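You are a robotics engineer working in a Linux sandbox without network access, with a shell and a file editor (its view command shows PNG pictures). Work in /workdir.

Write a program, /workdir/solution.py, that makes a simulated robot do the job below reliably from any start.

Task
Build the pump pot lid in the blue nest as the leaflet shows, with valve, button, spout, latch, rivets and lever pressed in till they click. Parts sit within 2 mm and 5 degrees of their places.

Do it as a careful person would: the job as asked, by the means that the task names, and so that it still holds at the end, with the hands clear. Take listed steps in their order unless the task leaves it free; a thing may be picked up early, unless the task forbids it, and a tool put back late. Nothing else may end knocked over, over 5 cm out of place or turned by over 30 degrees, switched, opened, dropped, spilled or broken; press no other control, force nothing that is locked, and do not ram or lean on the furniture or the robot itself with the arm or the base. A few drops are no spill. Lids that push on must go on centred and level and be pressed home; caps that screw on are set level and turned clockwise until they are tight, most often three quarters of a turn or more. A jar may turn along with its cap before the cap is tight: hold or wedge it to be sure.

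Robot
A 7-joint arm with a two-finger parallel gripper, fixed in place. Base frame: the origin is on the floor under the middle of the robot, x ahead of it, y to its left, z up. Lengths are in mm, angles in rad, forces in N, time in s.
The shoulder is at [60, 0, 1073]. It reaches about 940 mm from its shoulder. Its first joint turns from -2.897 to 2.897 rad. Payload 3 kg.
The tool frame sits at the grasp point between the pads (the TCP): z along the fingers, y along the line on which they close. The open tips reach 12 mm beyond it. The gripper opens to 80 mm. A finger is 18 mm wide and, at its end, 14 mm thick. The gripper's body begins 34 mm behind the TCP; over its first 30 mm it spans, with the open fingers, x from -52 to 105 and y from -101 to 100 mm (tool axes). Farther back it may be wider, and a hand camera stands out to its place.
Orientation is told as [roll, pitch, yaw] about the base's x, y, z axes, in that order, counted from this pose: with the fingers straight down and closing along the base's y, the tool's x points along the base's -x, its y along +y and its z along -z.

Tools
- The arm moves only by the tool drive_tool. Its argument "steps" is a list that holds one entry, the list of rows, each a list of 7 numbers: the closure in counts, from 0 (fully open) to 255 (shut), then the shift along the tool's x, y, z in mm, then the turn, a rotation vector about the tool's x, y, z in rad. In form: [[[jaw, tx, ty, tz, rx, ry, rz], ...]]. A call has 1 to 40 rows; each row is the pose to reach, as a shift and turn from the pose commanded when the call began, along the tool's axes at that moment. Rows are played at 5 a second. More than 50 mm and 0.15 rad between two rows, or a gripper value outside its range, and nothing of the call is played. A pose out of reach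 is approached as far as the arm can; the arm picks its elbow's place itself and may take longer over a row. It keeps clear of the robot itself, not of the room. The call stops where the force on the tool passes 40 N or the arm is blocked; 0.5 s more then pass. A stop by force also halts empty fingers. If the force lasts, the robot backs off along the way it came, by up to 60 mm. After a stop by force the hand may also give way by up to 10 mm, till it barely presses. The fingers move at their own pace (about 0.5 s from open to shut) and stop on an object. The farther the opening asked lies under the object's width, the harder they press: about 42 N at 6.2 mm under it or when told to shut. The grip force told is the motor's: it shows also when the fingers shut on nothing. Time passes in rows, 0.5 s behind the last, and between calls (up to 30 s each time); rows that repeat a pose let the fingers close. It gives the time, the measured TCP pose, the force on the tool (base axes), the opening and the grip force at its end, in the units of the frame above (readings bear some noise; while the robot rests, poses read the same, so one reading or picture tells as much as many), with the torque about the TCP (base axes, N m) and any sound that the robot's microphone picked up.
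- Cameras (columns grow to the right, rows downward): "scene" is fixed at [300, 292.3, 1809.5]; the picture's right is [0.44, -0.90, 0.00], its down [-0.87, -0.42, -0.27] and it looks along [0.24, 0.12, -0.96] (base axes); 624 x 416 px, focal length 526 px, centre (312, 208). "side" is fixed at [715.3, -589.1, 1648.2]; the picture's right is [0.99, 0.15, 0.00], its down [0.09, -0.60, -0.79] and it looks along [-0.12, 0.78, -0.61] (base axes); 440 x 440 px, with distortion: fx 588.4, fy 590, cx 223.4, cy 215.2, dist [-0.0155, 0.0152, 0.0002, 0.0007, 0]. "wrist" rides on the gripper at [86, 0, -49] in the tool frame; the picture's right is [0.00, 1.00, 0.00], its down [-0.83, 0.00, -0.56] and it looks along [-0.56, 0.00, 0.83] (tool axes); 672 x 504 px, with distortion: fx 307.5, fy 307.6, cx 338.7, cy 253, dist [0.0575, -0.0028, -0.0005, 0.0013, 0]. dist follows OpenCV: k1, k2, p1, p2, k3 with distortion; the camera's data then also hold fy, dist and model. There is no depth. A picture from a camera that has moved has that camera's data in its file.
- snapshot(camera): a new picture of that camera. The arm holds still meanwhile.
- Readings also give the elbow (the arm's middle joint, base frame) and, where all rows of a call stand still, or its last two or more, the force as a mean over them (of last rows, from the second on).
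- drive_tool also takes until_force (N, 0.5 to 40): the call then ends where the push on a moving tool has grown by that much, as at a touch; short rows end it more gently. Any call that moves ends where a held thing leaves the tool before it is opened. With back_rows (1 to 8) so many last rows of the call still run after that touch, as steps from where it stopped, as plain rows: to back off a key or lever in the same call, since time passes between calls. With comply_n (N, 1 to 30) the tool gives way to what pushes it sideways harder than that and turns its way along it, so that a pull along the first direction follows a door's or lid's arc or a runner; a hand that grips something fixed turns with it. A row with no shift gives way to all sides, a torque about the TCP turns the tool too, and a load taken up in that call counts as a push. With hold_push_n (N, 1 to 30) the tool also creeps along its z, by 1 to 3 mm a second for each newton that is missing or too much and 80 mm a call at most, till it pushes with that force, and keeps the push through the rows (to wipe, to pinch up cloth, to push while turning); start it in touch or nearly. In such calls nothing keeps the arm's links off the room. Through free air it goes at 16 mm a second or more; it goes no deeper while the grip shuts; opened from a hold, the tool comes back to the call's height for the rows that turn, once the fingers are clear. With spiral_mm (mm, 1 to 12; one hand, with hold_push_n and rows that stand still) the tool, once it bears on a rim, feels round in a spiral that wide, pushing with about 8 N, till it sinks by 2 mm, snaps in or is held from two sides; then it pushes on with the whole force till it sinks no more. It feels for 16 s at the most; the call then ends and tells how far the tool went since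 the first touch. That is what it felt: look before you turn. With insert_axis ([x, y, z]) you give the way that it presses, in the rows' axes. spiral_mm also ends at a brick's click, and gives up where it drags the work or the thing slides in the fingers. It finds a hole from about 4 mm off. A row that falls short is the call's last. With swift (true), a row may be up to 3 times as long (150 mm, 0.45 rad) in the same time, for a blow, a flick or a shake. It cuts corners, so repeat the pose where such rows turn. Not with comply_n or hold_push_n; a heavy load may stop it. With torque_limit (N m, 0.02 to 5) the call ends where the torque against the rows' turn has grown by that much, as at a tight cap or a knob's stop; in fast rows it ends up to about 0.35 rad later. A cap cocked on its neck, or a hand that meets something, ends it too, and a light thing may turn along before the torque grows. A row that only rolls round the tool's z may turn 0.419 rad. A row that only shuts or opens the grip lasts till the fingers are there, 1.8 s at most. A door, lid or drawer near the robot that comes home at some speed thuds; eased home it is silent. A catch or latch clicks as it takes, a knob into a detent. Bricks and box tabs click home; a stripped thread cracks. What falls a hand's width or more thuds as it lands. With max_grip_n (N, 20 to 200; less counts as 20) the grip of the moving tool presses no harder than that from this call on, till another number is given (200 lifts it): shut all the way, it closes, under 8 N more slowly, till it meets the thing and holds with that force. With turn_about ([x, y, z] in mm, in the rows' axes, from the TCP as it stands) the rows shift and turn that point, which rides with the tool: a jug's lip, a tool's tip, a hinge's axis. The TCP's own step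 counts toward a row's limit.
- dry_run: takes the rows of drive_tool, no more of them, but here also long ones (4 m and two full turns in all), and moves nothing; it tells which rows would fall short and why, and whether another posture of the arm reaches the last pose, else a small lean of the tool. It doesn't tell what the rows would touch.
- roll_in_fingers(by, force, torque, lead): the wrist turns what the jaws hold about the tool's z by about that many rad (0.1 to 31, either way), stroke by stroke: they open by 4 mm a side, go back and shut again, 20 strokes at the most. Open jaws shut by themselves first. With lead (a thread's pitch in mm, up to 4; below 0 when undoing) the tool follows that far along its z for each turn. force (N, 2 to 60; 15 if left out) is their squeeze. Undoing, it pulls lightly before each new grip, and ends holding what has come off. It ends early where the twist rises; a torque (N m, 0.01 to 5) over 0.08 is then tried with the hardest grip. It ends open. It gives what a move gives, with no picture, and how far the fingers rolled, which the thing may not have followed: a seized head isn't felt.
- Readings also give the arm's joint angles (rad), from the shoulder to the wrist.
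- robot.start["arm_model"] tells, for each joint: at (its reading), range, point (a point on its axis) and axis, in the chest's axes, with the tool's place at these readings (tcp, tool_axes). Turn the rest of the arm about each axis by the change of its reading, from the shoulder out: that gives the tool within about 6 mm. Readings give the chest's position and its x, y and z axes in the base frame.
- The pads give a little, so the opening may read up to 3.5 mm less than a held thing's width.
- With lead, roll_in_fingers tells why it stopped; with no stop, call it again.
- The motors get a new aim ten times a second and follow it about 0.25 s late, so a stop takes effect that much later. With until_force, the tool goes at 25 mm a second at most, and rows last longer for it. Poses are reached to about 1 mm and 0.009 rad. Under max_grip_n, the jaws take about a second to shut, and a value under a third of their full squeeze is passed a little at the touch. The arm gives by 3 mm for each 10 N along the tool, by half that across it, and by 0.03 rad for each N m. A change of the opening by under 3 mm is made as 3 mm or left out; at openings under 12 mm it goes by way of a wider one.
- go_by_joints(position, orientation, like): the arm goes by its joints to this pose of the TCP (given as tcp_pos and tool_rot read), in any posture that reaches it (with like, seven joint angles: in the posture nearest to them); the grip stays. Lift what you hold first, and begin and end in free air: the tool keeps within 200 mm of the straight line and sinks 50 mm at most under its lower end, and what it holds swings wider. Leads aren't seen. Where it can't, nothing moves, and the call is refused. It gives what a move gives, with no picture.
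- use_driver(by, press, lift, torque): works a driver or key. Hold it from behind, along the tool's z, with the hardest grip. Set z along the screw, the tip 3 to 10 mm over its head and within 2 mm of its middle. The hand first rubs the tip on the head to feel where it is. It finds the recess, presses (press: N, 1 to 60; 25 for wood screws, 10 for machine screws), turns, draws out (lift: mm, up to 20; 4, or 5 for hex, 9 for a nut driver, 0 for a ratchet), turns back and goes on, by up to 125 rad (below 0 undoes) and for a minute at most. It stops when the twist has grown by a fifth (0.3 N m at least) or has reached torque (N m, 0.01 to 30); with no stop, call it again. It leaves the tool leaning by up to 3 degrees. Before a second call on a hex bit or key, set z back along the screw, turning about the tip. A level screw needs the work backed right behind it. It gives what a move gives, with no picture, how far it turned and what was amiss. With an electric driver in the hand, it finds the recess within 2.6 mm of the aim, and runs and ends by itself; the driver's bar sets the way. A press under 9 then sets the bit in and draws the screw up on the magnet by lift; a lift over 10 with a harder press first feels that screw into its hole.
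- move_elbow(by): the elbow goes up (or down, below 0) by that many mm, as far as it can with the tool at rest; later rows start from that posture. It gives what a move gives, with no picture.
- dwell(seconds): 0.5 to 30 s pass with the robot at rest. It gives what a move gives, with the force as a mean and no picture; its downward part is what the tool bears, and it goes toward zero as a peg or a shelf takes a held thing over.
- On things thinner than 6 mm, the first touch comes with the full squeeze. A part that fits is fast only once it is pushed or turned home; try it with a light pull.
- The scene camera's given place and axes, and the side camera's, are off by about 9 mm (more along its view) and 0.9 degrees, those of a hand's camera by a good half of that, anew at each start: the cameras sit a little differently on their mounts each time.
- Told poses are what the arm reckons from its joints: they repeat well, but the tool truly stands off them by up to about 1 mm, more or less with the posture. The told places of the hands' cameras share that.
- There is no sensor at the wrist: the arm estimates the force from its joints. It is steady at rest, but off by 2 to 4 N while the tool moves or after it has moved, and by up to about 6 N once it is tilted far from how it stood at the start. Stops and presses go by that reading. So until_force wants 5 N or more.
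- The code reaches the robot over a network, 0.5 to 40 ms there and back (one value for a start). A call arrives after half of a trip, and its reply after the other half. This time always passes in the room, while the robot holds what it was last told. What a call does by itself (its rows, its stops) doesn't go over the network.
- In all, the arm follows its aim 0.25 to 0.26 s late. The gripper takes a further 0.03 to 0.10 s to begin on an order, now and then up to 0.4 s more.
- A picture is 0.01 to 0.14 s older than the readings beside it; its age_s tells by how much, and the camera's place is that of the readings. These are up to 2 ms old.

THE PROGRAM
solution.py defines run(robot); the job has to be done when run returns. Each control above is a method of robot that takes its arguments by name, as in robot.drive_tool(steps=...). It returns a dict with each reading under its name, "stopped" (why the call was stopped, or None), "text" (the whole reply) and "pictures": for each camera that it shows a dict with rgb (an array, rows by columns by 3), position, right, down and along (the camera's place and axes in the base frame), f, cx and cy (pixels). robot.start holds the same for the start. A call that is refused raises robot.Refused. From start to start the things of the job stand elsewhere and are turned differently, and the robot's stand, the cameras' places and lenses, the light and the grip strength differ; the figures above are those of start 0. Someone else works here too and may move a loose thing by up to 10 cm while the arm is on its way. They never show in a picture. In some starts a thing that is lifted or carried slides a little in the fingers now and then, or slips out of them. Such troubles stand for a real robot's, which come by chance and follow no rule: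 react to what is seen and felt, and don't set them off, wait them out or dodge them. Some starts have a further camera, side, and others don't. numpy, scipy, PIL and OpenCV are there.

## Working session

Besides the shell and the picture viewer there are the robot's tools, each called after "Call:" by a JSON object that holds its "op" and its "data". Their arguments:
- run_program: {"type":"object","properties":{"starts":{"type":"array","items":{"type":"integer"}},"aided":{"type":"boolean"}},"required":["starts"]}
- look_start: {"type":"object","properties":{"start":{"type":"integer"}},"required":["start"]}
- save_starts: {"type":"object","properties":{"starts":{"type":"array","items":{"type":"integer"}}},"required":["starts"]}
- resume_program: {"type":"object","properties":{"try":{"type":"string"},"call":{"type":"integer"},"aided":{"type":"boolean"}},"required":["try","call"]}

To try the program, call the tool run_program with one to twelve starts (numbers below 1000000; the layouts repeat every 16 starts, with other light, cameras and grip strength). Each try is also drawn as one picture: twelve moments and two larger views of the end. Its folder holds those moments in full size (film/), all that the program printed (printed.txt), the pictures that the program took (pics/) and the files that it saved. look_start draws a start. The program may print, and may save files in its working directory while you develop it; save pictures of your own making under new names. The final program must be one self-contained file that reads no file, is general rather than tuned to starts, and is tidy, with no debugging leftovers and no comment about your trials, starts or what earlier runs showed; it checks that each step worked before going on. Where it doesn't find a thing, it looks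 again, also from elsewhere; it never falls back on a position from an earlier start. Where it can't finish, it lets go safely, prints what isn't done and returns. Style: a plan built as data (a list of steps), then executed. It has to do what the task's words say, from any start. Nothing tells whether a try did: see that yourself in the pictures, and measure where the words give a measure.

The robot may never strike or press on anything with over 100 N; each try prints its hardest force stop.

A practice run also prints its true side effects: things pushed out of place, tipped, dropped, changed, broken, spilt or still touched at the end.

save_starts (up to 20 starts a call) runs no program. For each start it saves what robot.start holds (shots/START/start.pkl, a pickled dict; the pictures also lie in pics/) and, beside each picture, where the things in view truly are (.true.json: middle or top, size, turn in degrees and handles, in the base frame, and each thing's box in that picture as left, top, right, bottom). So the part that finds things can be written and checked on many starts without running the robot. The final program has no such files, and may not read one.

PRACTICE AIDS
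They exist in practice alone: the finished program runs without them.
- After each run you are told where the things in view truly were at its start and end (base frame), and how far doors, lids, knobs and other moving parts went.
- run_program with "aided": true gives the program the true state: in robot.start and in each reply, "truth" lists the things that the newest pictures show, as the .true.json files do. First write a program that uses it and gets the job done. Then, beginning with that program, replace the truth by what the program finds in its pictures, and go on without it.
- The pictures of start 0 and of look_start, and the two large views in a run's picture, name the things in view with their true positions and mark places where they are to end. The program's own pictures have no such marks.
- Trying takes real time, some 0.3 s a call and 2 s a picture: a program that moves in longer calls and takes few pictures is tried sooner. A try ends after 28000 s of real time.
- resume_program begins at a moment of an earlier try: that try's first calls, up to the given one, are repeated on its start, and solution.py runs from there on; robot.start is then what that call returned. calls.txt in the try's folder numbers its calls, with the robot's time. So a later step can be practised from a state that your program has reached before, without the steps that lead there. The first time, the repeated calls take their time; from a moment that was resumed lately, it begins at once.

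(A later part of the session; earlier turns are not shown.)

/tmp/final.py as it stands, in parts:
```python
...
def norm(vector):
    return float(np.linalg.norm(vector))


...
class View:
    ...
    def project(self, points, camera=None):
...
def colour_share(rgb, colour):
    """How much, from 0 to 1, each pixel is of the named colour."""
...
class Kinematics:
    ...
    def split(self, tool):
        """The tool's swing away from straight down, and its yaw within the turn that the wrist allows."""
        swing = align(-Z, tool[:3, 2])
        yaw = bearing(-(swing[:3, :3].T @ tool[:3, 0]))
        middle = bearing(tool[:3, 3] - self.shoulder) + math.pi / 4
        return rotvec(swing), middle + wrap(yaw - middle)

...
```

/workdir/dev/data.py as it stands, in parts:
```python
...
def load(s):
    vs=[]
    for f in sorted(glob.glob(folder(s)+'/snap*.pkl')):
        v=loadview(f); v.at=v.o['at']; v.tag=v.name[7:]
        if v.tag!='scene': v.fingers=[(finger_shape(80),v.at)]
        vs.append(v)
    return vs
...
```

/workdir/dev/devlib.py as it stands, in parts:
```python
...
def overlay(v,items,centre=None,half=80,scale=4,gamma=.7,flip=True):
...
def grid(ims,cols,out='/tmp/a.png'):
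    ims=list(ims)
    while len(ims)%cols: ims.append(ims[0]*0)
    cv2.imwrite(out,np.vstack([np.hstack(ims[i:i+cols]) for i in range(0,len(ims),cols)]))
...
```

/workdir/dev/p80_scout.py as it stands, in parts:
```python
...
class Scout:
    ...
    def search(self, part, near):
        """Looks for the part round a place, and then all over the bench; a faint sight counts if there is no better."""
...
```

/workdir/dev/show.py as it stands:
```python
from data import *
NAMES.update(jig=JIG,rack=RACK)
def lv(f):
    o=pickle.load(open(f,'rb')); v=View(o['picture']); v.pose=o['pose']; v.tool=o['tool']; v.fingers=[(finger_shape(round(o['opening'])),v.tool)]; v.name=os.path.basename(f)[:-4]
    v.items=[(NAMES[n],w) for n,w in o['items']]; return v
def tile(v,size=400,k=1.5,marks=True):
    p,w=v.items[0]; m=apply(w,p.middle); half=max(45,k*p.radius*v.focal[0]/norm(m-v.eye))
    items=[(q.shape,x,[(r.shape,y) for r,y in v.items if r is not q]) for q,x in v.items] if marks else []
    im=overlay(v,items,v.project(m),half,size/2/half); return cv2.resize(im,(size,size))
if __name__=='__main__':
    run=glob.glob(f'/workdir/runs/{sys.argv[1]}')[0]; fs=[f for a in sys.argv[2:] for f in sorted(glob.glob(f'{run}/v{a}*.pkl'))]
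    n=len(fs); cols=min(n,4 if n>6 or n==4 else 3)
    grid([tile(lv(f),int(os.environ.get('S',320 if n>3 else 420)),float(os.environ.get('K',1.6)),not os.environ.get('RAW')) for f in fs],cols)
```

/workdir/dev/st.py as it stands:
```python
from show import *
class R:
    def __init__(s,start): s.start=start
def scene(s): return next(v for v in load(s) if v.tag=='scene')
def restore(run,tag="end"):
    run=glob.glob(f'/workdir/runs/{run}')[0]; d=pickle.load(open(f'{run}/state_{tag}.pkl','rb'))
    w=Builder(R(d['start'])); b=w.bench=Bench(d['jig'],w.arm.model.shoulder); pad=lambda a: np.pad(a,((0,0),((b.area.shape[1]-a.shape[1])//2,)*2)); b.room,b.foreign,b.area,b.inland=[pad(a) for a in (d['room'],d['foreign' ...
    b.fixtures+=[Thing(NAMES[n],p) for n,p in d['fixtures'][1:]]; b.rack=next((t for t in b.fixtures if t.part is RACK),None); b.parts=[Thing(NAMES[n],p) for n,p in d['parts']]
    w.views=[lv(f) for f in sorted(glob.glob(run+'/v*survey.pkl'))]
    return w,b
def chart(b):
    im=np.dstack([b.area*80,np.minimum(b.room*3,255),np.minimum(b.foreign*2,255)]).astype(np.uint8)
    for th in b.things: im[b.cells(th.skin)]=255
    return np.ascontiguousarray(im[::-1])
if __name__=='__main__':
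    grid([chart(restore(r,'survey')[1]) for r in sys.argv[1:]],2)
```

Call:
{"op": "run_program", "data": {"starts": [54,55,57,62,63,64], "aided": true}}

```text
start 54: the program ran to its end; ended at 992 s after 729 calls; force stops 0; side effects: none; picture: runs/027_start54/film.png
truly, at the start (base frame, mm): black lid housing middle [283.0, 601.0, 779.0], turned -146.0 degrees; large steel spring middle [184.0, 549.0, 766.0], turned 58.0 degrees; white pump bellows middle [274.0, 433.0, 770.0], turned -119.0 degrees; blue lid cover middle [635.0, 377.0, 764.0], turned -45.0 degrees; green air valve middle [494.0, 317.0, 781.0], turned -45.0 degrees; grey pump button middle [144.0, 672.0, 764.0], turned 82.0 degrees; chrome spout middle [391.0, 312.0, 761.0], turned -50.0 degrees; red thumb latch middle [496.0, 399.0, 757.0], turned 74.0 degrees; white push rivet middle [452.0, 622.0, 756.0], turned 75.0 degrees; white push rivet middle [568.0, 499.0, 756.0], turned -171.0 degrees; white push rivet middle [629.0, 167.0, 756.0], turned -134.0 degrees; yellow lock lever middle [524.0, 285.0, 783.0], turned -45.0 degrees; red plug middle [-105.0, 776.0, 757.0], turned -136.0 degrees; yellow plug middle [-74.0, 807.0, 757.0], turned -136.0 degrees
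truly, at the end (base frame, mm): black lid housing middle [426.0, 483.0, 791.0], turned -45.0 degrees; large steel spring middle [225.0, 677.0, 767.0], turned 105.0 degrees; white pump bellows middle [274.0, 433.0, 770.0], turned -119.0 degrees; blue lid cover middle [635.0, 377.0, 764.0], turned -45.0 degrees; green air valve middle [436.0, 492.0, 792.0], turned -59.0 degrees; grey pump button middle [144.0, 672.0, 764.0], turned 82.0 degrees; chrome spout middle [582.0, 196.0, 774.0], turned -44.0 degrees; red thumb latch middle [558.0, 248.0, 784.0], turned 135.0 degrees; white push rivet middle [465.0, 289.0, 778.0], turned 140.0 degrees; white push rivet middle [522.0, 232.0, 778.0], turned 10.0 degrees; white push rivet middle [493.0, 261.0, 778.0], turned -171.0 degrees; yellow lock lever middle [524.0, 285.0, 783.0], turned -45.0 degrees; white plug middle [-10.0, 871.0, 757.0], turned -136.0 degrees; marker pen middle [329.0, 979.0, 759.0], turned -25.0 degrees; blue plug middle [-42.0, 839.0, 757.0], turned -136.0 degrees; yellow plug middle [-74.0, 807.0, 757.0], turned -136.0 degrees
Trying again, as the rivet slipped out.
Trying again, as the rivet slipped out.
Trying again, as the valve slipped out.
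Trying again, as the spring slipped out.
Stopped, as the spring isn't to be found. Not done: spring, bellows, button, latch, spout, cover, rivet, rivet, rivet, lever.

start 55: the program ran to its end; ended at 1108 s after 723 calls; force stops 0; side effects: none; picture: runs/027_start55/film.png
truly, at the start (base frame, mm): black lid housing middle [253.0, 699.0, 779.0], turned 116.0 degrees; large steel spring middle [398.0, 653.0, 766.0], turned -32.0 degrees; white pump bellows middle [465.0, 572.0, 770.0], turned 22.0 degrees; blue lid cover middle [578.0, 418.0, 764.0], turned -176.0 degrees; green air valve middle [423.0, 317.0, 781.0], turned -45.0 degrees; grey pump button middle [307.0, 308.0, 764.0], turned -43.0 degrees; chrome spout middle [373.0, 233.0, 761.0], turned -102.0 degrees; red thumb latch middle [534.0, 125.0, 757.0], turned -48.0 degrees; white push rivet middle [393.0, 544.0, 764.0], turned 24.0 degrees; white push rivet middle [284.0, 531.0, 756.0], turned -42.0 degrees; white push rivet middle [362.0, 318.0, 756.0], turned -66.0 degrees; yellow lock lever middle [453.0, 285.0, 783.0], turned -45.0 degrees
truly, at the end (base frame, mm): black lid housing middle [355.0, 483.0, 791.0], turned -45.0 degrees; large steel spring middle [398.0, 653.0, 766.0], turned -32.0 degrees; white pump bellows middle [465.0, 572.0, 770.0], turned 22.0 degrees; blue lid cover middle [578.0, 418.0, 764.0], turned -176.0 degrees; green air valve middle [381.0, 475.0, 793.0], turned 48.0 degrees; grey pump button middle [177.0, 545.0, 764.0], turned -24.0 degrees; chrome spout middle [511.0, 197.0, 774.0], turned -44.0 degrees; red thumb latch middle [494.0, 255.0, 784.0], turned -45.0 degrees; white push rivet middle [451.0, 231.0, 778.0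], turned -100.0 degrees; white push rivet middle [423.0, 260.0, 778.0], turned 48.0 degrees; white push rivet middle [394.0, 289.0, 778.0], turned -90.0 degrees; yellow lock lever middle [453.0, 285.0, 783.0], turned -45.0 degrees; leaflet middle [584.0, 696.0, 883.0], turned -44.0 degrees
Trying again, as the spout slipped out.
Trying again, as the spout slipped out.
Trying again, as the spout slipped out.
Trying again, as the latch slipped out.
Trying again, as the rivet slipped out.
Trying again, as the rivet slipped out.
Trying again, as the valve slipped out.
Stopped, as there is no way to take the valve. Not done: valve, spring, bellows, button, latch, spout, cover, rivet, rivet, rivet, lever.

start 57: the program ran to its end; ended at 1417 s after 1167 calls; force stops 2, the hardest at 40 N; side effects: none; picture: runs/027_start57/film.png
truly, at the start (base frame, mm): black lid housing middle [225.0, 744.0, 779.0], turned -161.0 degrees; large steel spring middle [73.0, 667.0, 766.0], turned -62.0 degrees; white pump bellows middle [404.0, 688.0, 770.0], turned -102.0 degrees; blue lid cover middle [671.0, 353.0, 764.0], turned 80.0 degrees; green air valve middle [458.0, 352.0, 781.0], turned -45.0 degrees; grey pump button middle [591.0, 454.0, 764.0], turned -90.0 degrees; chrome spout middle [291.0, 399.0, 761.0], turned -113.0 degrees; red thumb latch middle [331.0, 532.0, 765.0], turned -110.0 degrees; white push rivet middle [503.0, 474.0, 756.0], turned -49.0 degrees; white push rivet middle [194.0, 503.0, 756.0], turned 76.0 degrees; white push rivet middle [417.0, 219.0, 756.0], turned 85.0 degrees; yellow lock lever middle [488.0, 320.0, 783.0], turned -45.0 degrees
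truly, at the end (base frame, mm): black lid housing middle [391.0, 518.0, 791.0], turned -45.0 degrees; large steel spring middle [401.0, 528.0, 796.0], turned -60.0 degrees; white pump bellows middle [401.0, 527.0, 800.0], turned -45.0 degrees; blue lid cover middle [401.0, 527.0, 827.0], turned -46.0 degrees; green air valve middle [400.0, 527.0, 792.0], turned -63.0 degrees; grey pump button middle [401.0, 527.0, 828.0], turned -90.0 degrees; chrome spout middle [348.0, 476.0, 794.0], turned -45.0 degrees; red thumb latch middle [445.0, 571.0, 809.0], turned -45.0 degrees; white push rivet middle [441.0, 538.0, 822.0], turned -55.0 degrees; white push rivet middle [389.0, 487.0, 822.0], turned -57.0 degrees; white push rivet middle [371.0, 557.0, 822.0], turned -5.0 degrees; yellow lock lever middle [425.0, 492.0, 827.0], turned -46.0 degrees; leaflet middle [610.0, 746.0, 883.0], turned -46.0 degrees
Trying again, as the rivet slipped out.
Trying again, as the rivet slipped out.
Trying again, as the spring slipped out.
Trying again, as the button slipped out.
Trying again, as the latch slipped out.
Trying again, as the spout slipped out.
Trying again, as the rivet slipped out.
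Trying again, as the rivet slipped out.
Trying again, as the lever slipped out.
The lid is built.

start 62: the program ran to its end; ended at 3697 s after 2349 calls; force stops 1, the hardest at 44 N; side effects: none; picture: runs/027_start62/film.png
truly, at the start (base frame, mm): black lid housing middle [206.0, 796.0, 779.0], turned -167.0 degrees; large steel spring middle [399.0, 436.0, 766.0], turned 35.0 degrees; white pump bellows middle [532.0, 733.0, 770.0], turned -115.0 degrees; blue lid cover middle [783.0, 481.0, 764.0], turned -43.0 degrees; green air valve middle [529.0, 423.0, 781.0], turned -45.0 degrees; grey pump button middle [369.0, 720.0, 764.0], turned -2.0 degrees; chrome spout middle [672.0, 345.0, 761.0], turned -106.0 degrees; red thumb latch middle [601.0, 573.0, 757.0], turned -87.0 degrees; white push rivet middle [639.0, 395.0, 756.0], turned 75.0 degrees; white push rivet middle [413.0, 599.0, 764.0], turned -127.0 degrees; white push rivet middle [608.0, 667.0, 756.0], turned -143.0 degrees; yellow lock lever middle [559.0, 391.0, 783.0], turned -45.0 degrees
truly, at the end (base frame, mm): black lid housing middle [461.0, 588.0, 791.0], turned -45.0 degrees; large steel spring middle [472.0, 599.0, 796.0], turned 29.0 degrees; white pump bellows middle [471.0, 598.0, 800.0], turned 171.0 degrees; blue lid cover middle [471.0, 598.0, 827.0], turned -45.0 degrees; green air valve middle [471.0, 598.0, 792.0], turned -15.0 degrees; grey pump button middle [471.0, 598.0, 828.0], turned 67.0 degrees; chrome spout middle [419.0, 546.0, 794.0], turned -45.0 degrees; red thumb latch middle [516.0, 642.0, 809.0], turned -45.0 degrees; white push rivet middle [441.0, 628.0, 824.0], turned -102.0 degrees; white push rivet middle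 [557.0, 338.0, 778.0], turned -69.0 degrees; white push rivet middle [512.0, 609.0, 822.0], turned -135.0 degrees; yellow lock lever middle [559.0, 391.0, 783.0], turned -45.0 degrees; leaflet middle [687.0, 814.0, 883.0], turned -48.0 degrees
Trying again, as the spout slipped out.
Trying again, as the spout slipped out.
Trying again, as the latch isn't where it was.
Trying again, as the rivet slipped out.
Trying again, as the rivet slipped out.
Trying again, as the rivet slipped out.
Trying again, as the housing slipped out.
Trying again, as the valve slipped out.
Trying again, as the bellows slipped out.
Trying again, as the button slipped out.
Trying again, as the latch slipped out.
Trying again, as the latch slipped out.
Trying again, as the latch slipped out.
Trying again, as the latch slipped out.
Trying again, as the spout slipped out.
Trying again, as the cover slipped out.
Trying again, as the rivet slipped out.
Trying again, as the rivet slipped out.
Trying again, as the fingers didn't get the rivet.
Trying again, as the rivet isn't where it was.
Trying again, as the rivet isn't where it was.
Trying again, as the rivet isn't where it was.
Trying again, as the rivet isn't where it was.
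Trying again, as the rivet isn't where it was.
Trying again, as the rivet isn't where it was.
Trying again, as the rivet isn't where it was.
Stopped, as there is no way to take the rivet. Not done: rivet, rivet, lever.

start 63: the program ran to its end; ended at 2066 s after 1741 calls; force stops 0; side effects: none; picture: runs/027_start63/film.png
truly, at the start (base frame, mm): black lid housing middle [120.0, 760.0, 779.0], turned 84.0 degrees; large steel spring middle [391.0, 587.0, 766.0], turned 40.0 degrees; white pump bellows middle [258.0, 547.0, 770.0], turned 137.0 degrees; blue lid cover middle [668.0, 303.0, 764.0], turned 93.0 degrees; green air valve middle [493.0, 317.0, 781.0], turned -45.0 degrees; grey pump button middle [387.0, 334.0, 764.0], turned -121.0 degrees; chrome spout middle [443.0, 244.0, 761.0], turned 136.0 degrees; red thumb latch middle [602.0, 405.0, 757.0], turned 113.0 degrees; white push rivet middle [323.0, 566.0, 756.0], turned -73.0 degrees; white push rivet middle [453.0, 416.0, 759.0], turned -7.0 degrees; white push rivet middle [545.0, 486.0, 756.0], turned -54.0 degrees; yellow lock lever middle [524.0, 285.0, 783.0], turned -45.0 degrees; red plug middle [-106.0, 776.0, 757.0], turned -136.0 degrees; yellow plug middle [-74.0, 807.0, 757.0], turned -136.0 degrees; blue plug middle [-42.0, 839.0, 757.0], turned -136.0 degrees
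truly, at the end (base frame, mm): black lid housing middle [425.0, 483.0, 791.0], turned -45.0 degrees; large steel spring middle [434.0, 493.0, 796.0], turned -85.0 degrees; white pump bellows middle [435.0, 492.0, 800.0], turned 165.0 degrees; blue lid cover middle [435.0, 492.0, 827.0], turned -45.0 degrees; green air valve middle [435.0, 493.0, 792.0], turned 7.0 degrees; grey pump button middle [435.0, 492.0, 828.0], turned -144.0 degrees; chrome spout middle [383.0, 440.0, 794.0], turned -45.0 degrees; red thumb latch middle [479.0, 537.0, 809.0], turned -45.0 degrees; white push rivet middle [475.0, 504.0, 822.0], turned -178.0 degrees; white push rivet middle [424.0, 452.0, 822.0], turned -141.0 degrees; white push rivet middle [405.0, 522.0, 822.0], turned 174.0 degrees; yellow lock lever middle [459.0, 457.0, 827.0], turned -45.0 degrees; leaflet middle [652.0, 700.0, 883.0], turned -30.0 degrees
Trying again, as the latch slipped out.
Trying again, as the latch slipped out.
Trying again, as the rivet slipped out.
Trying again, as the rivet slipped out.
Trying again, as the rivet slipped out.
Trying again, as the rivet slipped out.
Trying again, as the valve slipped out.
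Trying again, as the valve slipped out.
Trying again, as the valve slipped out.
Trying again, as the bellows slipped out.
Trying again, as the latch slipped out.
Trying again, as the spout slipped out.
Trying again, as the spout slipped out.
Trying again, as the cover slipped out.
Trying again, as the rivet slipped out.
Trying again, as the rivet slipped out.
Trying again, as the rivet slipped out.
The lid is built.

start 64: the program ran to its end; ended at 1692 s after 1234 calls; force stops 0; side effects: none; picture: runs/027_start64/film.png
truly, at the start (base frame, mm): black lid housing middle [327.0, 730.0, 779.0], turned 166.0 degrees; large steel spring middle [359.0, 443.0, 766.0], turned 1.0 degrees; white pump bellows middle [409.0, 328.0, 770.0], turned -140.0 degrees; blue lid cover middle [718.0, 425.0, 764.0], turned -154.0 degrees; green air valve middle [600.0, 282.0, 781.0], turned -45.0 degrees; grey pump button middle [491.0, 241.0, 764.0], turned -140.0 degrees; chrome spout middle [552.0, 319.0, 761.0], turned -25.0 degrees; red thumb latch middle [763.0, 143.0, 757.0], turned -166.0 degrees; white push rivet middle [469.0, 563.0, 756.0], turned 108.0 degrees; white push rivet middle [640.0, 121.0, 756.0], turned 111.0 degrees; white push rivet middle [655.0, 303.0, 756.0], turned 32.0 degrees; yellow lock lever middle [630.0, 250.0, 783.0], turned -45.0 degrees
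truly, at the end (base frame, mm): black lid housing middle [532.0, 447.0, 791.0], turned -45.0 degrees; large steel spring middle [541.0, 456.0, 796.0], turned -22.0 degrees; white pump bellows middle [541.0, 457.0, 800.0], turned -163.0 degrees; blue lid cover middle [718.0, 411.0, 764.0], turned -167.0 degrees; green air valve middle [541.0, 457.0, 792.0], turned 18.0 degrees; grey pump button middle [541.0, 457.0, 828.0], turned -145.0 degrees; chrome spout middle [490.0, 405.0, 794.0], turned -45.0 degrees; red thumb latch middle [585.0, 502.0, 809.0], turned -45.0 degrees; white push rivet middle [571.0, 253.0, 778.0], turned 84.0 degrees; white push rivet middle [628.0, 197.0, 778.0], turned -90.0 degrees; white push rivet middle [599.0, 225.0, 778.0], turned -141.0 degrees; yellow lock lever middle [630.0, 250.0, 783.0], turned -45.0 degrees; leaflet middle [788.0, 661.0, 883.0], turned -49.0 degrees
Trying again, as the spout slipped out.
Trying again, as the spout slipped out.
Trying again, as the rivet slipped out.
Trying again, as the rivet slipped out.
Trying again, as the rivet slipped out.
Trying again, as the rivet slipped out.
Trying again, as the housing slipped out.
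Trying again, as the valve slipped out.
Trying again, as the valve slipped out.
Trying again, as the button slipped out.
Trying again, as the spout slipped out.
Trying again, as the cover slipped out.
Stopped, as the cover isn't to be found. Not done: cover, rivet, rivet, rivet, lever.
```

```bash
cd /workdir/runs; for s in 54 55 64; do echo == $s; grep -n "INJECT" 027_start$s/say.txt | tail -1; tail -14 027_start$s/say.txt | cut -c1-170; done; echo == 62; n=$(grep -n "INJECT" 027_start62/say.txt | tail -1 | cut -d: -f1); sed -n "$((n-4)),$((n+22))p" 027_start62/say.txt | cut -c1-170; grep -h -A1 SHOVE 027*/say.txt | cut -c1-150
```

```text
== 54
137:INJECT spring [-39.3 -30.8 107.6]
inspect spring 85 [(0.06, 2), (0.11, 11), (0.43, 66)] err [138.9 -191.9 7.0]
confirm spring 0.45
inspect spring 97 [(0.08, 2), (0.24, 12)] err [535.5 -158.6 -1.0]
SETBACK the spring isn't to be found
CHECK bellows
inspect bellows 99 [(0.81, 0)] err [-0.7 1.4 -0.9]
inspect spring 101 [(0.05, 1), (0.12, 10), (0.41, 67)] err [137.6 -193.0 7.0]
SETBACK the spring isn't to be found
CHECK bellows
inspect bellows 113 [(0.81, 0)] err [-0.8 1.2 -0.9]
inspect spring 115 [(0.06, 1), (0.11, 9), (0.41, 67)] err [137.9 -192.8 7.0]
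confirm spring 0.42
inspect spring 127 [(0.13, 2), (0.25, 6)] err [-2.1 0.7 -1.1]
SETBACK the spring isn't to be found
== 55
164:INJECT valve [33.9 -14.8 101.7]
SHOVE valve [23.0 -0.4 42.8] (30, [8.0, 2.0, 0.0], 0)
inspect valve 109 [(0.66, 1), (0.43, 9), (0.44, 5)] err [-0.7 1.0 -.10]
SHOVE valve [23.6 0.4 42.7] None
SETBACK there is no way to take the valve
CHECK bellows
inspect bellows 111 [(0.81, 1)] err [-0.7 0.9 0.2]
inspect valve 113 [(0.58, 0), (0.51, 0), (0.51, 1)] err [-0.5 0.5 -.10]
SHOVE valve [23.9 .11 42.9] None
SETBACK there is no way to take the valve
CHECK bellows
inspect bellows 115 [(0.78, 0)] err [-0.6 0.7 -.10]
inspect valve 117 [(0.48, 0), (0.44, 0), (0.42, 2)] err [-0.3 0.5 -.10]
SHOVE valve [23.9 0.3 42.6] None
SETBACK there is no way to take the valve
== 64
294:INJECT cover [27.1 23.3 129.1]
 SEATED spout 161 0.69 base 0.68 [-0.4 -0.2 0.9] tilt 0.39 yaw -1.07 err [-1.2 -1.2 0.7]
inspect cover 163 [(0.66, 0), (0.66, 0), (0.66, 0)] err [-0.7 -1.0 0.3]
 move cover 0.11 w 58.80 lean -5 -5 short 0.00 HOUSING
 hover 165 0.70 [0.3 .04 .01]
 grip 58.30 58.80 [-0.5 -.09 0.4]
 route [(248, 21), (237, 20), (242, 20), (255, 54), (277, 111), (276, 112), (235, 115)]
INJECT cover [27.1 23.3 129.1]
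TROUBLE the cover slipped out
inspect cover 166 [(0.01, 0), (0.02, 35)] err [-176.2 48.5 30.5]
SETBACK the cover isn't to be found
inspect cover 178 [(0.01, 0), (0.02, 36)] err [-177.3 47.0 29.9]
SETBACK the cover isn't to be found
inspect cover 190 [(0.01, 0), (0.03, 34)] err [-175.5 47.8 30.5]
SETBACK the cover isn't to be found
== 62
 move rivet 0.42 w 13 lean 0 0 short 0.00 COVER
 hover 238 0.84 [.06 -.04 -.02]
 grip 11.50 13 [.13 0.3 -.14]
 route [(107, 50), (115, 50), (127, 50), (142, 50), (160, 50), (182, 111), (205, 112), (232, 112)]
INJECT rivet [-42.2 0.8 92.8]
TROUBLE the rivet slipped out
inspect rivet 240 [(0.17, 1), (0.32, 6), (0.69, 102), (0.48, 563)] err [-38.7 -74.6 -54.9]
inspect rivet 242 [(0.19, 1), (0.48, 11), (0.49, 205), (0.49, 11)] err [-45.6 129.6 -68.5]
 move rivet 12.74 w 13 lean 60 -30 short 0.00 ASIDE
 hover 244 0.37 [.09 .02 .00]
 grip 0.00 13 [0.7 -0.2 0.2]
TROUBLE the fingers didn't get the rivet
inspect rivet 245 [(0.54, 1), (0.54, 1)] err [-45.2 -84.0 -54.9]
 move rivet 1.40 w 13 lean -5 -5 short 1.87 COVER
 hover 247 0.15 [-.08 0.2 -.02]
TROUBLE the rivet isn't where it was
inspect rivet 248 [(0.14, 1), (0.26, 7), (0.55, 450), (0.55, 131)] err [192.5 -72.1 -22.5]
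inspect rivet 250 [(0.0, 0)] err [192.5 -71.9 -22.5]
inspect rivet 252 [(0.19, 1), (0.25, 10), (0.65, 483), (0.53, 499)] err [243.8 -20.9 -22.4]
confirm rivet 0.53
inspect rivet 256 [(0.39, 1), (0.43, 12), (0.63, 121), (0.48, 227)] err [0.4 0.7 9.6]
confirm rivet 0.52
inspect rivet 258 [(0.27, 1), (0.34, 2), (0.49, 112), (0.4, 565)] err [-39.0 -78.2 -60.5]
confirm rivet 0.51
inspect rivet 260 [(0.21, 1), (0.29, 7), (0.42, 49)] err [-35.6 -86.3 -60.5]
confirm rivet 0.51
inspect rivet 266 [(0.25, 2), (0.29, 12), (0.45, 211), (0.42, 292)] err [-9.6 129.2 -68.5]
SHOVE valve [23.0 -0.4 42.8] (30, [8.0, 2.0, 0.0], 0)
inspect valve 109 [(0.66, 1), (0.43, 9), (0.44, 5)] err [-0.7 1.0 -.10]
SHOVE valve [23.6 0.4 42.7] None
SETBACK there is no way to take the valve
--
SHOVE valve [23.9 .11 42.9] None
SETBACK there is no way to take the valve
--
SHOVE valve [23.9 0.3 42.6] None
SETBACK there is no way to take the valve
--
SHOVE rivet [1.4 -91.4 20.1] None
SETBACK there is no way to take the rivet
--
SHOVE rivet [1.3 -91.3 20.1] None
SETBACK there is no way to take the rivet
--
SHOVE rivet [5.0 -90.9 20.1] None
SETBACK there is no way to take the rivet
--
SHOVE rivet [79.9 -27.7 6.4] (76, [57.0, 33.0, 0.0], 29)
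 shoved [56.2 33.0 -.11] [1.0 -2.8 -1.3] []
--
SHOVE valve [190.9 -47.1 8.8] (76, [59.0, -34.0, 0.0], 29)
 shoved [58.6 -34.1 0.2] [-0.7 -0.6 0.8] []
```

```bash
cd /workdir/dev; export OMP_NUM_THREADS=1; ls ../runs/027_start54/v0[89]* ../runs/027_start64/v1[67]* | xargs -n1 basename | tr '\n' ' '; cat > v2.py <<'E'
from st import *
def at(run,names,place,half=70,size=400,extra=()):
    ims=[]
    for n in names:
        v=lv(glob.glob(f'/workdir/runs/{run}/v{n}*')[0]); px=v.project(np.array(place,float)); h=half*v.focal[0]/norm(v.eye-place)
        ims.append(cv2.resize(overlay(v,list(extra),px,h,size/2/h),(size,size)))
    return ims
if __name__=='__main__':
    grid(at('027_start54',['087','091','127','128'],(225,677,767))+at('027_start64',['168','171','172','173'],(718,411,764),110)+at('027_start55',['107','108','109','110'],(381,475,793))+at('027_start62',['240','241','256','257'],(441,628,824),40),4)
E
python v2.py; grep -n -A12 "INJECT valve" ../runs/027_start55/say.txt | cut -c1-150 | tail -14;  grep -n -A12 "INJECT spring" ../runs/027_start54/say.txt | cut -c1-150; grep -B3 -A3 "SHOVE" ../runs/027_start63/say.txt | cut -c1-150
```

```text
v080seated.pkl v081seated.pkl v082inspect.pkl v083inspect.pkl v084hover.pkl v085inspect.pkl v086inspect.pkl v087search.pkl v088search.pkl v089search.pkl v090search.pkl v091search.pkl v092search.pkl v093search.pkl v094search.pkl v095search.pkl v096search.pkl v097inspect.pkl v098inspect.pkl v099inspect.pkl v160aim.pkl v161seated.pkl v162seated.pkl v163inspect.pkl v164inspect.pkl v165hover.pkl v166inspect.pkl v167inspect.pkl v168search.pkl v169search.pkl v170search.pkl v171search.pkl v172search.pkl v173search.pkl v174search.pkl v175search.pkl v176search.pkl v177search.pkl v178inspect.pkl v179inspect.pkl 164:INJECT valve [33.9 -14.8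 101.7]
165-TROUBLE the valve slipped out
166-inspect valve 103 [(0.0, 1), (0.23, 13), (0.43, 18)] err [.10 0.7 -3.2]
167-confirm valve 0.71
168-inspect valve 107 [(0.66, 0), (0.64, 1), (0.65, 1)] err [-0.3 0.7 -0.3]
169-SHOVE valve [23.0 -0.4 42.8] (30, [8.0, 2.0, 0.0], 0)
170-inspect valve 109 [(0.66, 1), (0.43, 9), (0.44, 5)] err [-0.7 1.0 -.10]
171-SHOVE valve [23.6 0.4 42.7] None
172-SETBACK there is no way to take the valve
173-CHECK bellows
174-inspect bellows 111 [(0.81, 1)] err [-0.7 0.9 0.2]
175-inspect valve 113 [(0.58, 0), (0.51, 0), (0.51, 1)] err [-0.5 0.5 -.10]
176-SHOVE valve [23.9 .11 42.9] None
137:INJECT spring [-39.3 -30.8 107.6]
138-TROUBLE the spring slipped out
139-inspect spring 85 [(0.06, 2), (0.11, 11), (0.43, 66)] err [138.9 -191.9 7.0]
140-confirm spring 0.45
141-inspect spring 97 [(0.08, 2), (0.24, 12)] err [535.5 -158.6 -1.0]
142-SETBACK the spring isn't to be found
143-CHECK bellows
144-inspect bellows 99 [(0.81, 0)] err [-0.7 1.4 -0.9]
145-inspect spring 101 [(0.05, 1), (0.12, 10), (0.41, 67)] err [137.6 -193.0 7.0]
146-SETBACK the spring isn't to be found
147-CHECK bellows
148-inspect bellows 113 [(0.81, 0)] err [-0.8 1.2 -0.9]
149-inspect spring 115 [(0.06, 1), (0.11, 9), (0.41, 67)] err [137.9 -192.8 7.0]
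TROUBLE the rivet slipped out
inspect rivet 210 [(0.0, 1), (0.85, 43)] err [0.9 0.7 .10]
inspect rivet 212 [(0.84, 0)] err [0.9 0.4 0.4]
SHOVE rivet [79.9 -27.7 6.4] (76, [57.0, 33.0, 0.0], 29)
 shoved [56.2 33.0 -.11] [1.0 -2.8 -1.3] []
inspect rivet 214 [(0.0, 2), (0.82, 7)] err [0.9 0.3 .00]
 move rivet 3.82 w 13 lean 45 -45 short 6.64 RACK
```

View /tmp/a.png

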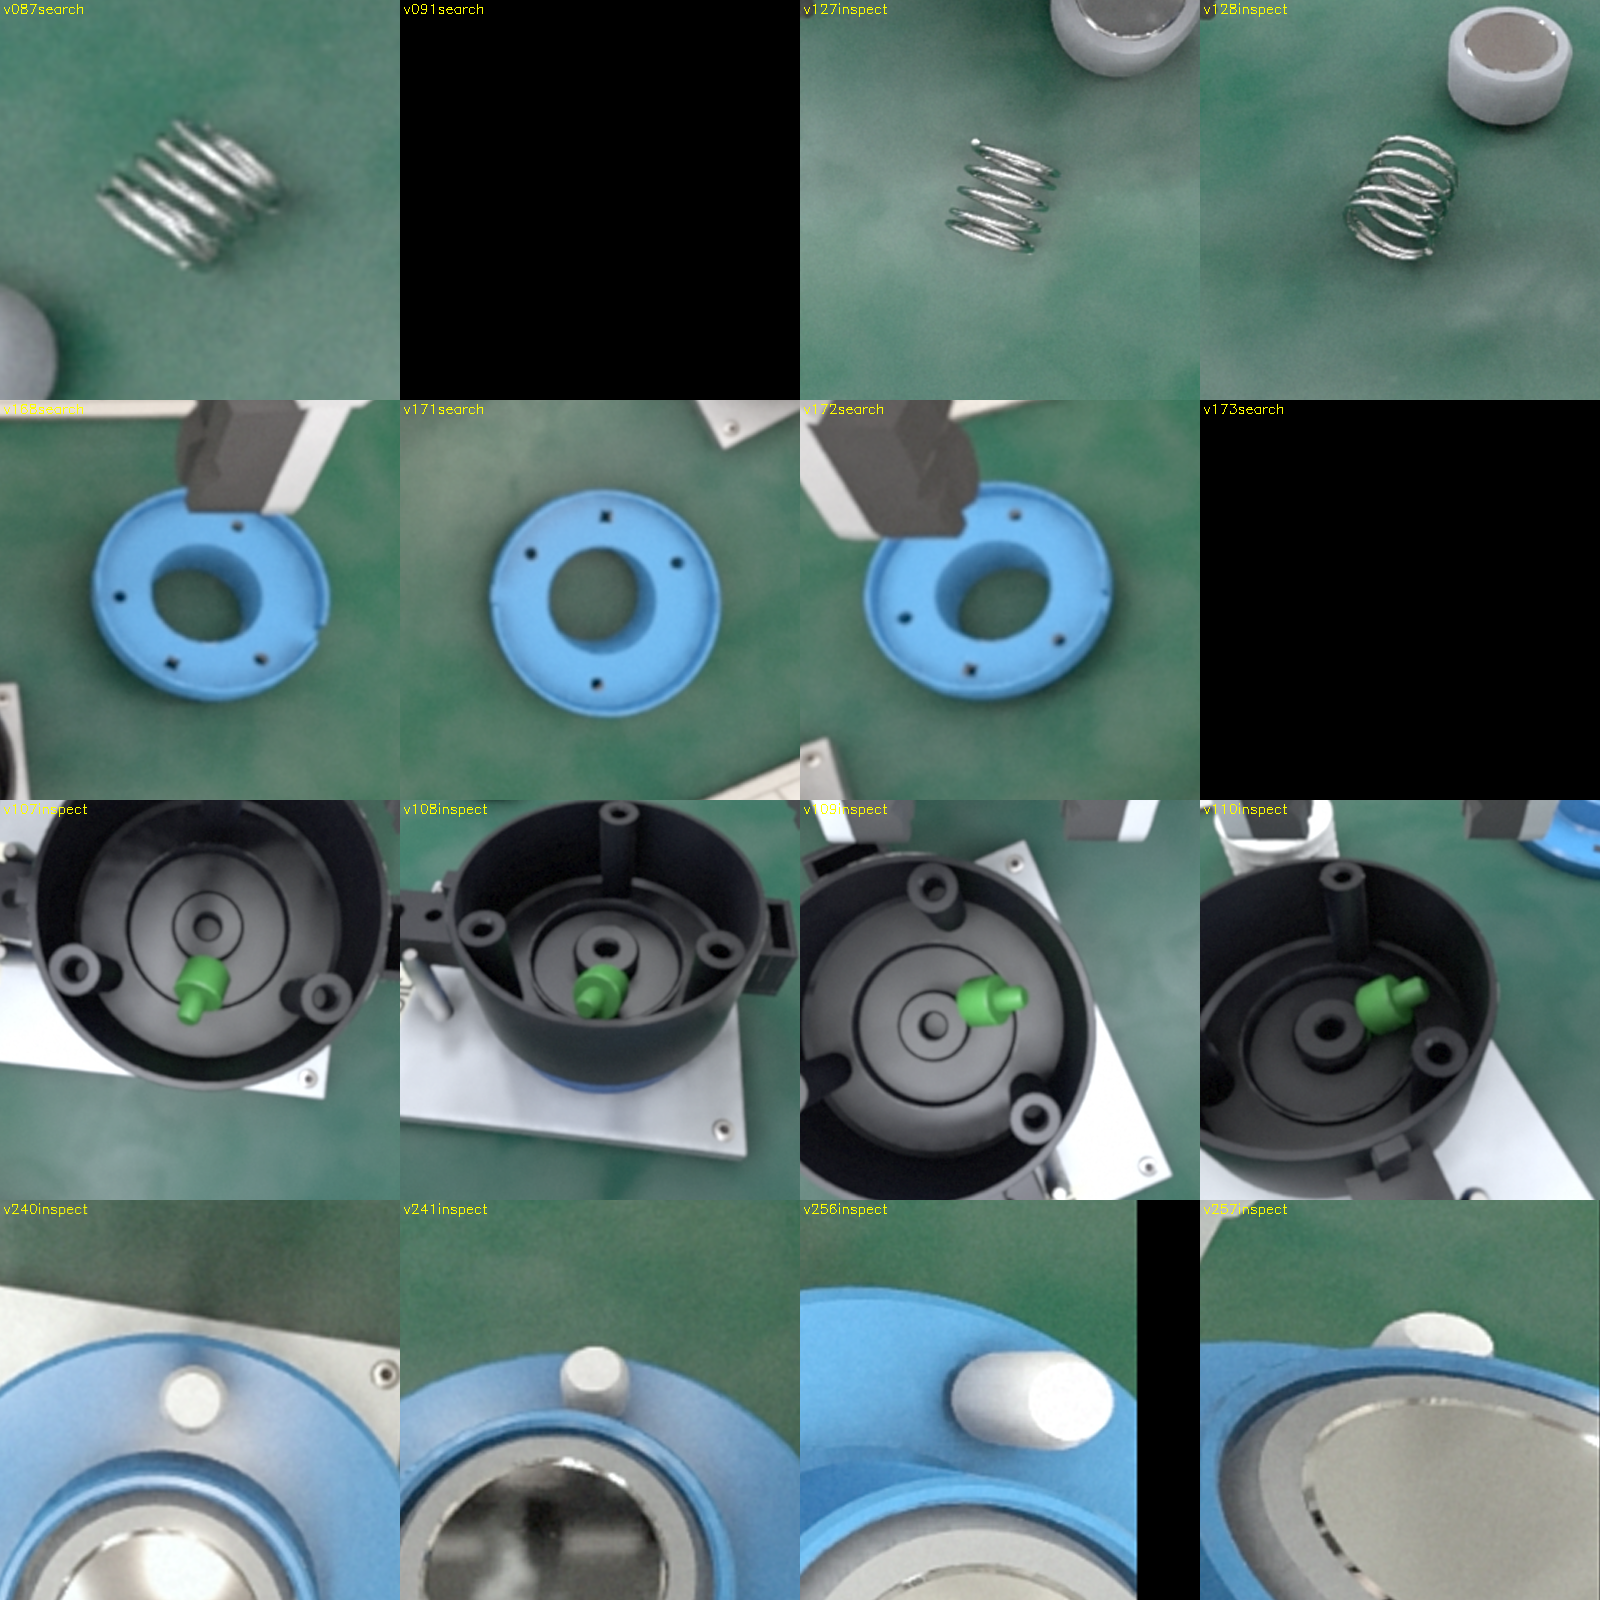

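```bash
cd /workdir/dev; export OMP_NUM_THREADS=1; cat > /tmp/q.py <<'E'
import glob,re,pickle,numpy as np,os
rows=[]
for r in sorted(glob.glob('/workdir/runs/02[0-7]_*')):
    if not os.path.exists(r+'/log.txt') or not os.path.exists(r+'/state_end.pkl'): continue
    J=np.linalg.inv(pickle.load(open(r+'/state_end.pkl','rb'))['jig'])
    for l in open(r+'/log.txt'):
        if 'left the tool' in l:
            p=np.array(re.search(r'\[([^\]]*)\]',l).group(1).split(),float); q=J[:3,:3]@p+J[:3,3]
            rows.append((round(np.hypot(q[0],q[1])),round(q[2]),r[-11:]))
rows.sort(); print(len(rows)); print(rows[:26])
E
python /tmp/q.py; grep -h INJECT ../runs/027*/say.txt | tr -d '[]' | awk '{printf "%s %d; ", $2, sqrt($3*$3+$4*$4)}'
```

```text
50
[(1, 100, '026_start59'), (30, 60, '024_start48'), (64, 65, '024_start32'), (69, 126, '022_start37'), (76, 96, '026_start52'), (82, 130, '020_start23'), (96, 80, '026_start56'), (97, 145, '020_start23'), (101, 45, '025_start42'), (104, 102, '022_start37'), (120, 78, '025_start42'), (120, 89, '027_start55'), (123, 60, '025_start38'), (123, 81, '022_start45'), (126, 45, '025_start50'), (126, 100, '025_start41'), (134, 114, '027_start62'), (135, 60, '025_start41'), (138, 67, '026_start56'), (139, 129, '026_start52'), (142, 71, '025_start50'), (147, 73, '025_start50'), (155, 143, '020_start21'), (156, 185, '020_start21'), (157, 35, '025_start38'), (158, 78, '026_start59')]
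rivet 120; rivet 130; valve 90; spring 49; spout 238; spout 179; rivet 194; rivet 207; valve 36; rivet 117; spring 327; button 205; latch 184; spout 131; rivet 91; lever 172; spout 94; spout 188; rivet 184; rivet 204; rivet 193; housing 316; valve 154; bellows 175; button 108; latch 222; latch 137; spout 84; cover 309; rivet 42; latch 118; latch 132; rivet 153; rivet 200; rivet 106; rivet 158; valve 92; valve 143; valve 78; bellows 150; latch 177; spout 83; spout 163; cover 231; rivet 188; rivet 122; rivet 135; spout 231; spout 198; rivet 219; rivet 98; rivet 226; rivet 71; housing 171; valve 37; valve 253; button 0; spout 84; cover 35; 
```

```bash
cd /workdir/dev; export OMP_NUM_THREADS=1; cat > /tmp/q.py <<'E'
import sys; sys.path.insert(0,'/workdir/dev')
from v2 import *
ims=at('027_start54',['127','128','088','089'],(225,677,767),32,450)+at('027_start54',['082','083','084'],(184,549,766),32,450)
v=lv(glob.glob('/workdir/runs/027_start54/v128*')[0]); v.rgb=np.repeat(colour_share(v.rgb,'wire')[...,None],3,2)*255
p=np.array((225,677,767.)); h=32*v.focal[0]/norm(v.eye-p); ims.append(cv2.resize(overlay(v,[],v.project(p),h,225/h),(450,450)))
grid(ims,4)
E
python /tmp/q.py; grep -A14 "INJECT button" ../runs/027_start64/say.txt | cut -c1-150; grep -A8 "TROUBLE the valve slipped" ../runs/026_start59/say.txt | cut -c1-150
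```

```text
INJECT button [-.14 -.12 92.9]
TROUBLE the button slipped out
inspect button 124 [(0.59, 2), (0.59, 2), (0.59, 2)] err [-0.7 -1.4 3.1]
 move button 0.01 w 50 lean 0 0 short 0.00 HOUSING
 hover 126 0.64 [0.2 -0.2 -0.2]
 grip 48.70 50 [0.3 -0.5 .11]
 load 127 0.55 [-.06 .10 -0.3] [-.00 -.04 .00] err [0.2 -1.8 2.0]
 base 0.72 [-0.5 -.05 -.05 -.00 -.00 .00]
 load 128 0.53 [-.00 -.00 -.00] [.00 -.00 .00] err [.10 -1.5 2.1]
 base 0.71 [-0.4 -0.2 -.06 -.00 -.00 .00]
 near [0.8 -.00] [-.14 0.6]
 down [0.6 0.7 3.2] [-0.6 -3.2 3.9] ['stopped in row 5: touch']
   pushing 4.80 [.10 0.5 -0.8] [-2.1 -4.0 10.2] ['heard: snap']
 pressed 2.64
 SEATED button 129 0.70 base 0.72 [-.01 1.2 0.9] tilt 1.12 yaw 0.00 err [-0.3 -.10 0.7]
TROUBLE the valve slipped out
inspect valve 61 [(0.0, 0), (0.55, 38)] err [1.5 -2.1 -0.4]
 move valve 9.38 w 9 lean -20 -5 short 0.00 ASIDE
 hover 63 0.42 [.04 -.10 -.07]
 grip 6.20 9 [-0.4 -.09 .14]
 route [(247, 90), (240, 90), (230, 49), (217, 47), (202, 20), (185, 20), (162, 20), (140, 20)]
 load 64 0.42 [-1.4 0.6 0.6] [-.02 -.07 .00] err [0.4 -1.0 0.6]
TROUBLE the valve slipped out
inspect valve 65 [(0.0, 1), (0.71, 34)] err [0.8 -0.9 -0.2]
 move valve 2.74 w 18 lean 45 -45 short 7.00 RACK
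 hover 67 0.68 [0.5 -.13 .03]
 grip 16.80 18 [.07 -0.4 .10]
 route [(125, 34), (162, 53), (195, 57), (225, 74), (247, 117), (267, 130), (280, 130), (275, 124), (267, 120), (267, 90), (269, 90), (276, 90), (262,
 load 68 0.71 [-0.3 0.3 0.4] [.04 -.01 .00] err [0.3 -0.8 0.3]
 base 0.82 [-0.2 .08 0.2 .00 -.00 -.00]
 near [.06 -.11] [.04 -.09]
```

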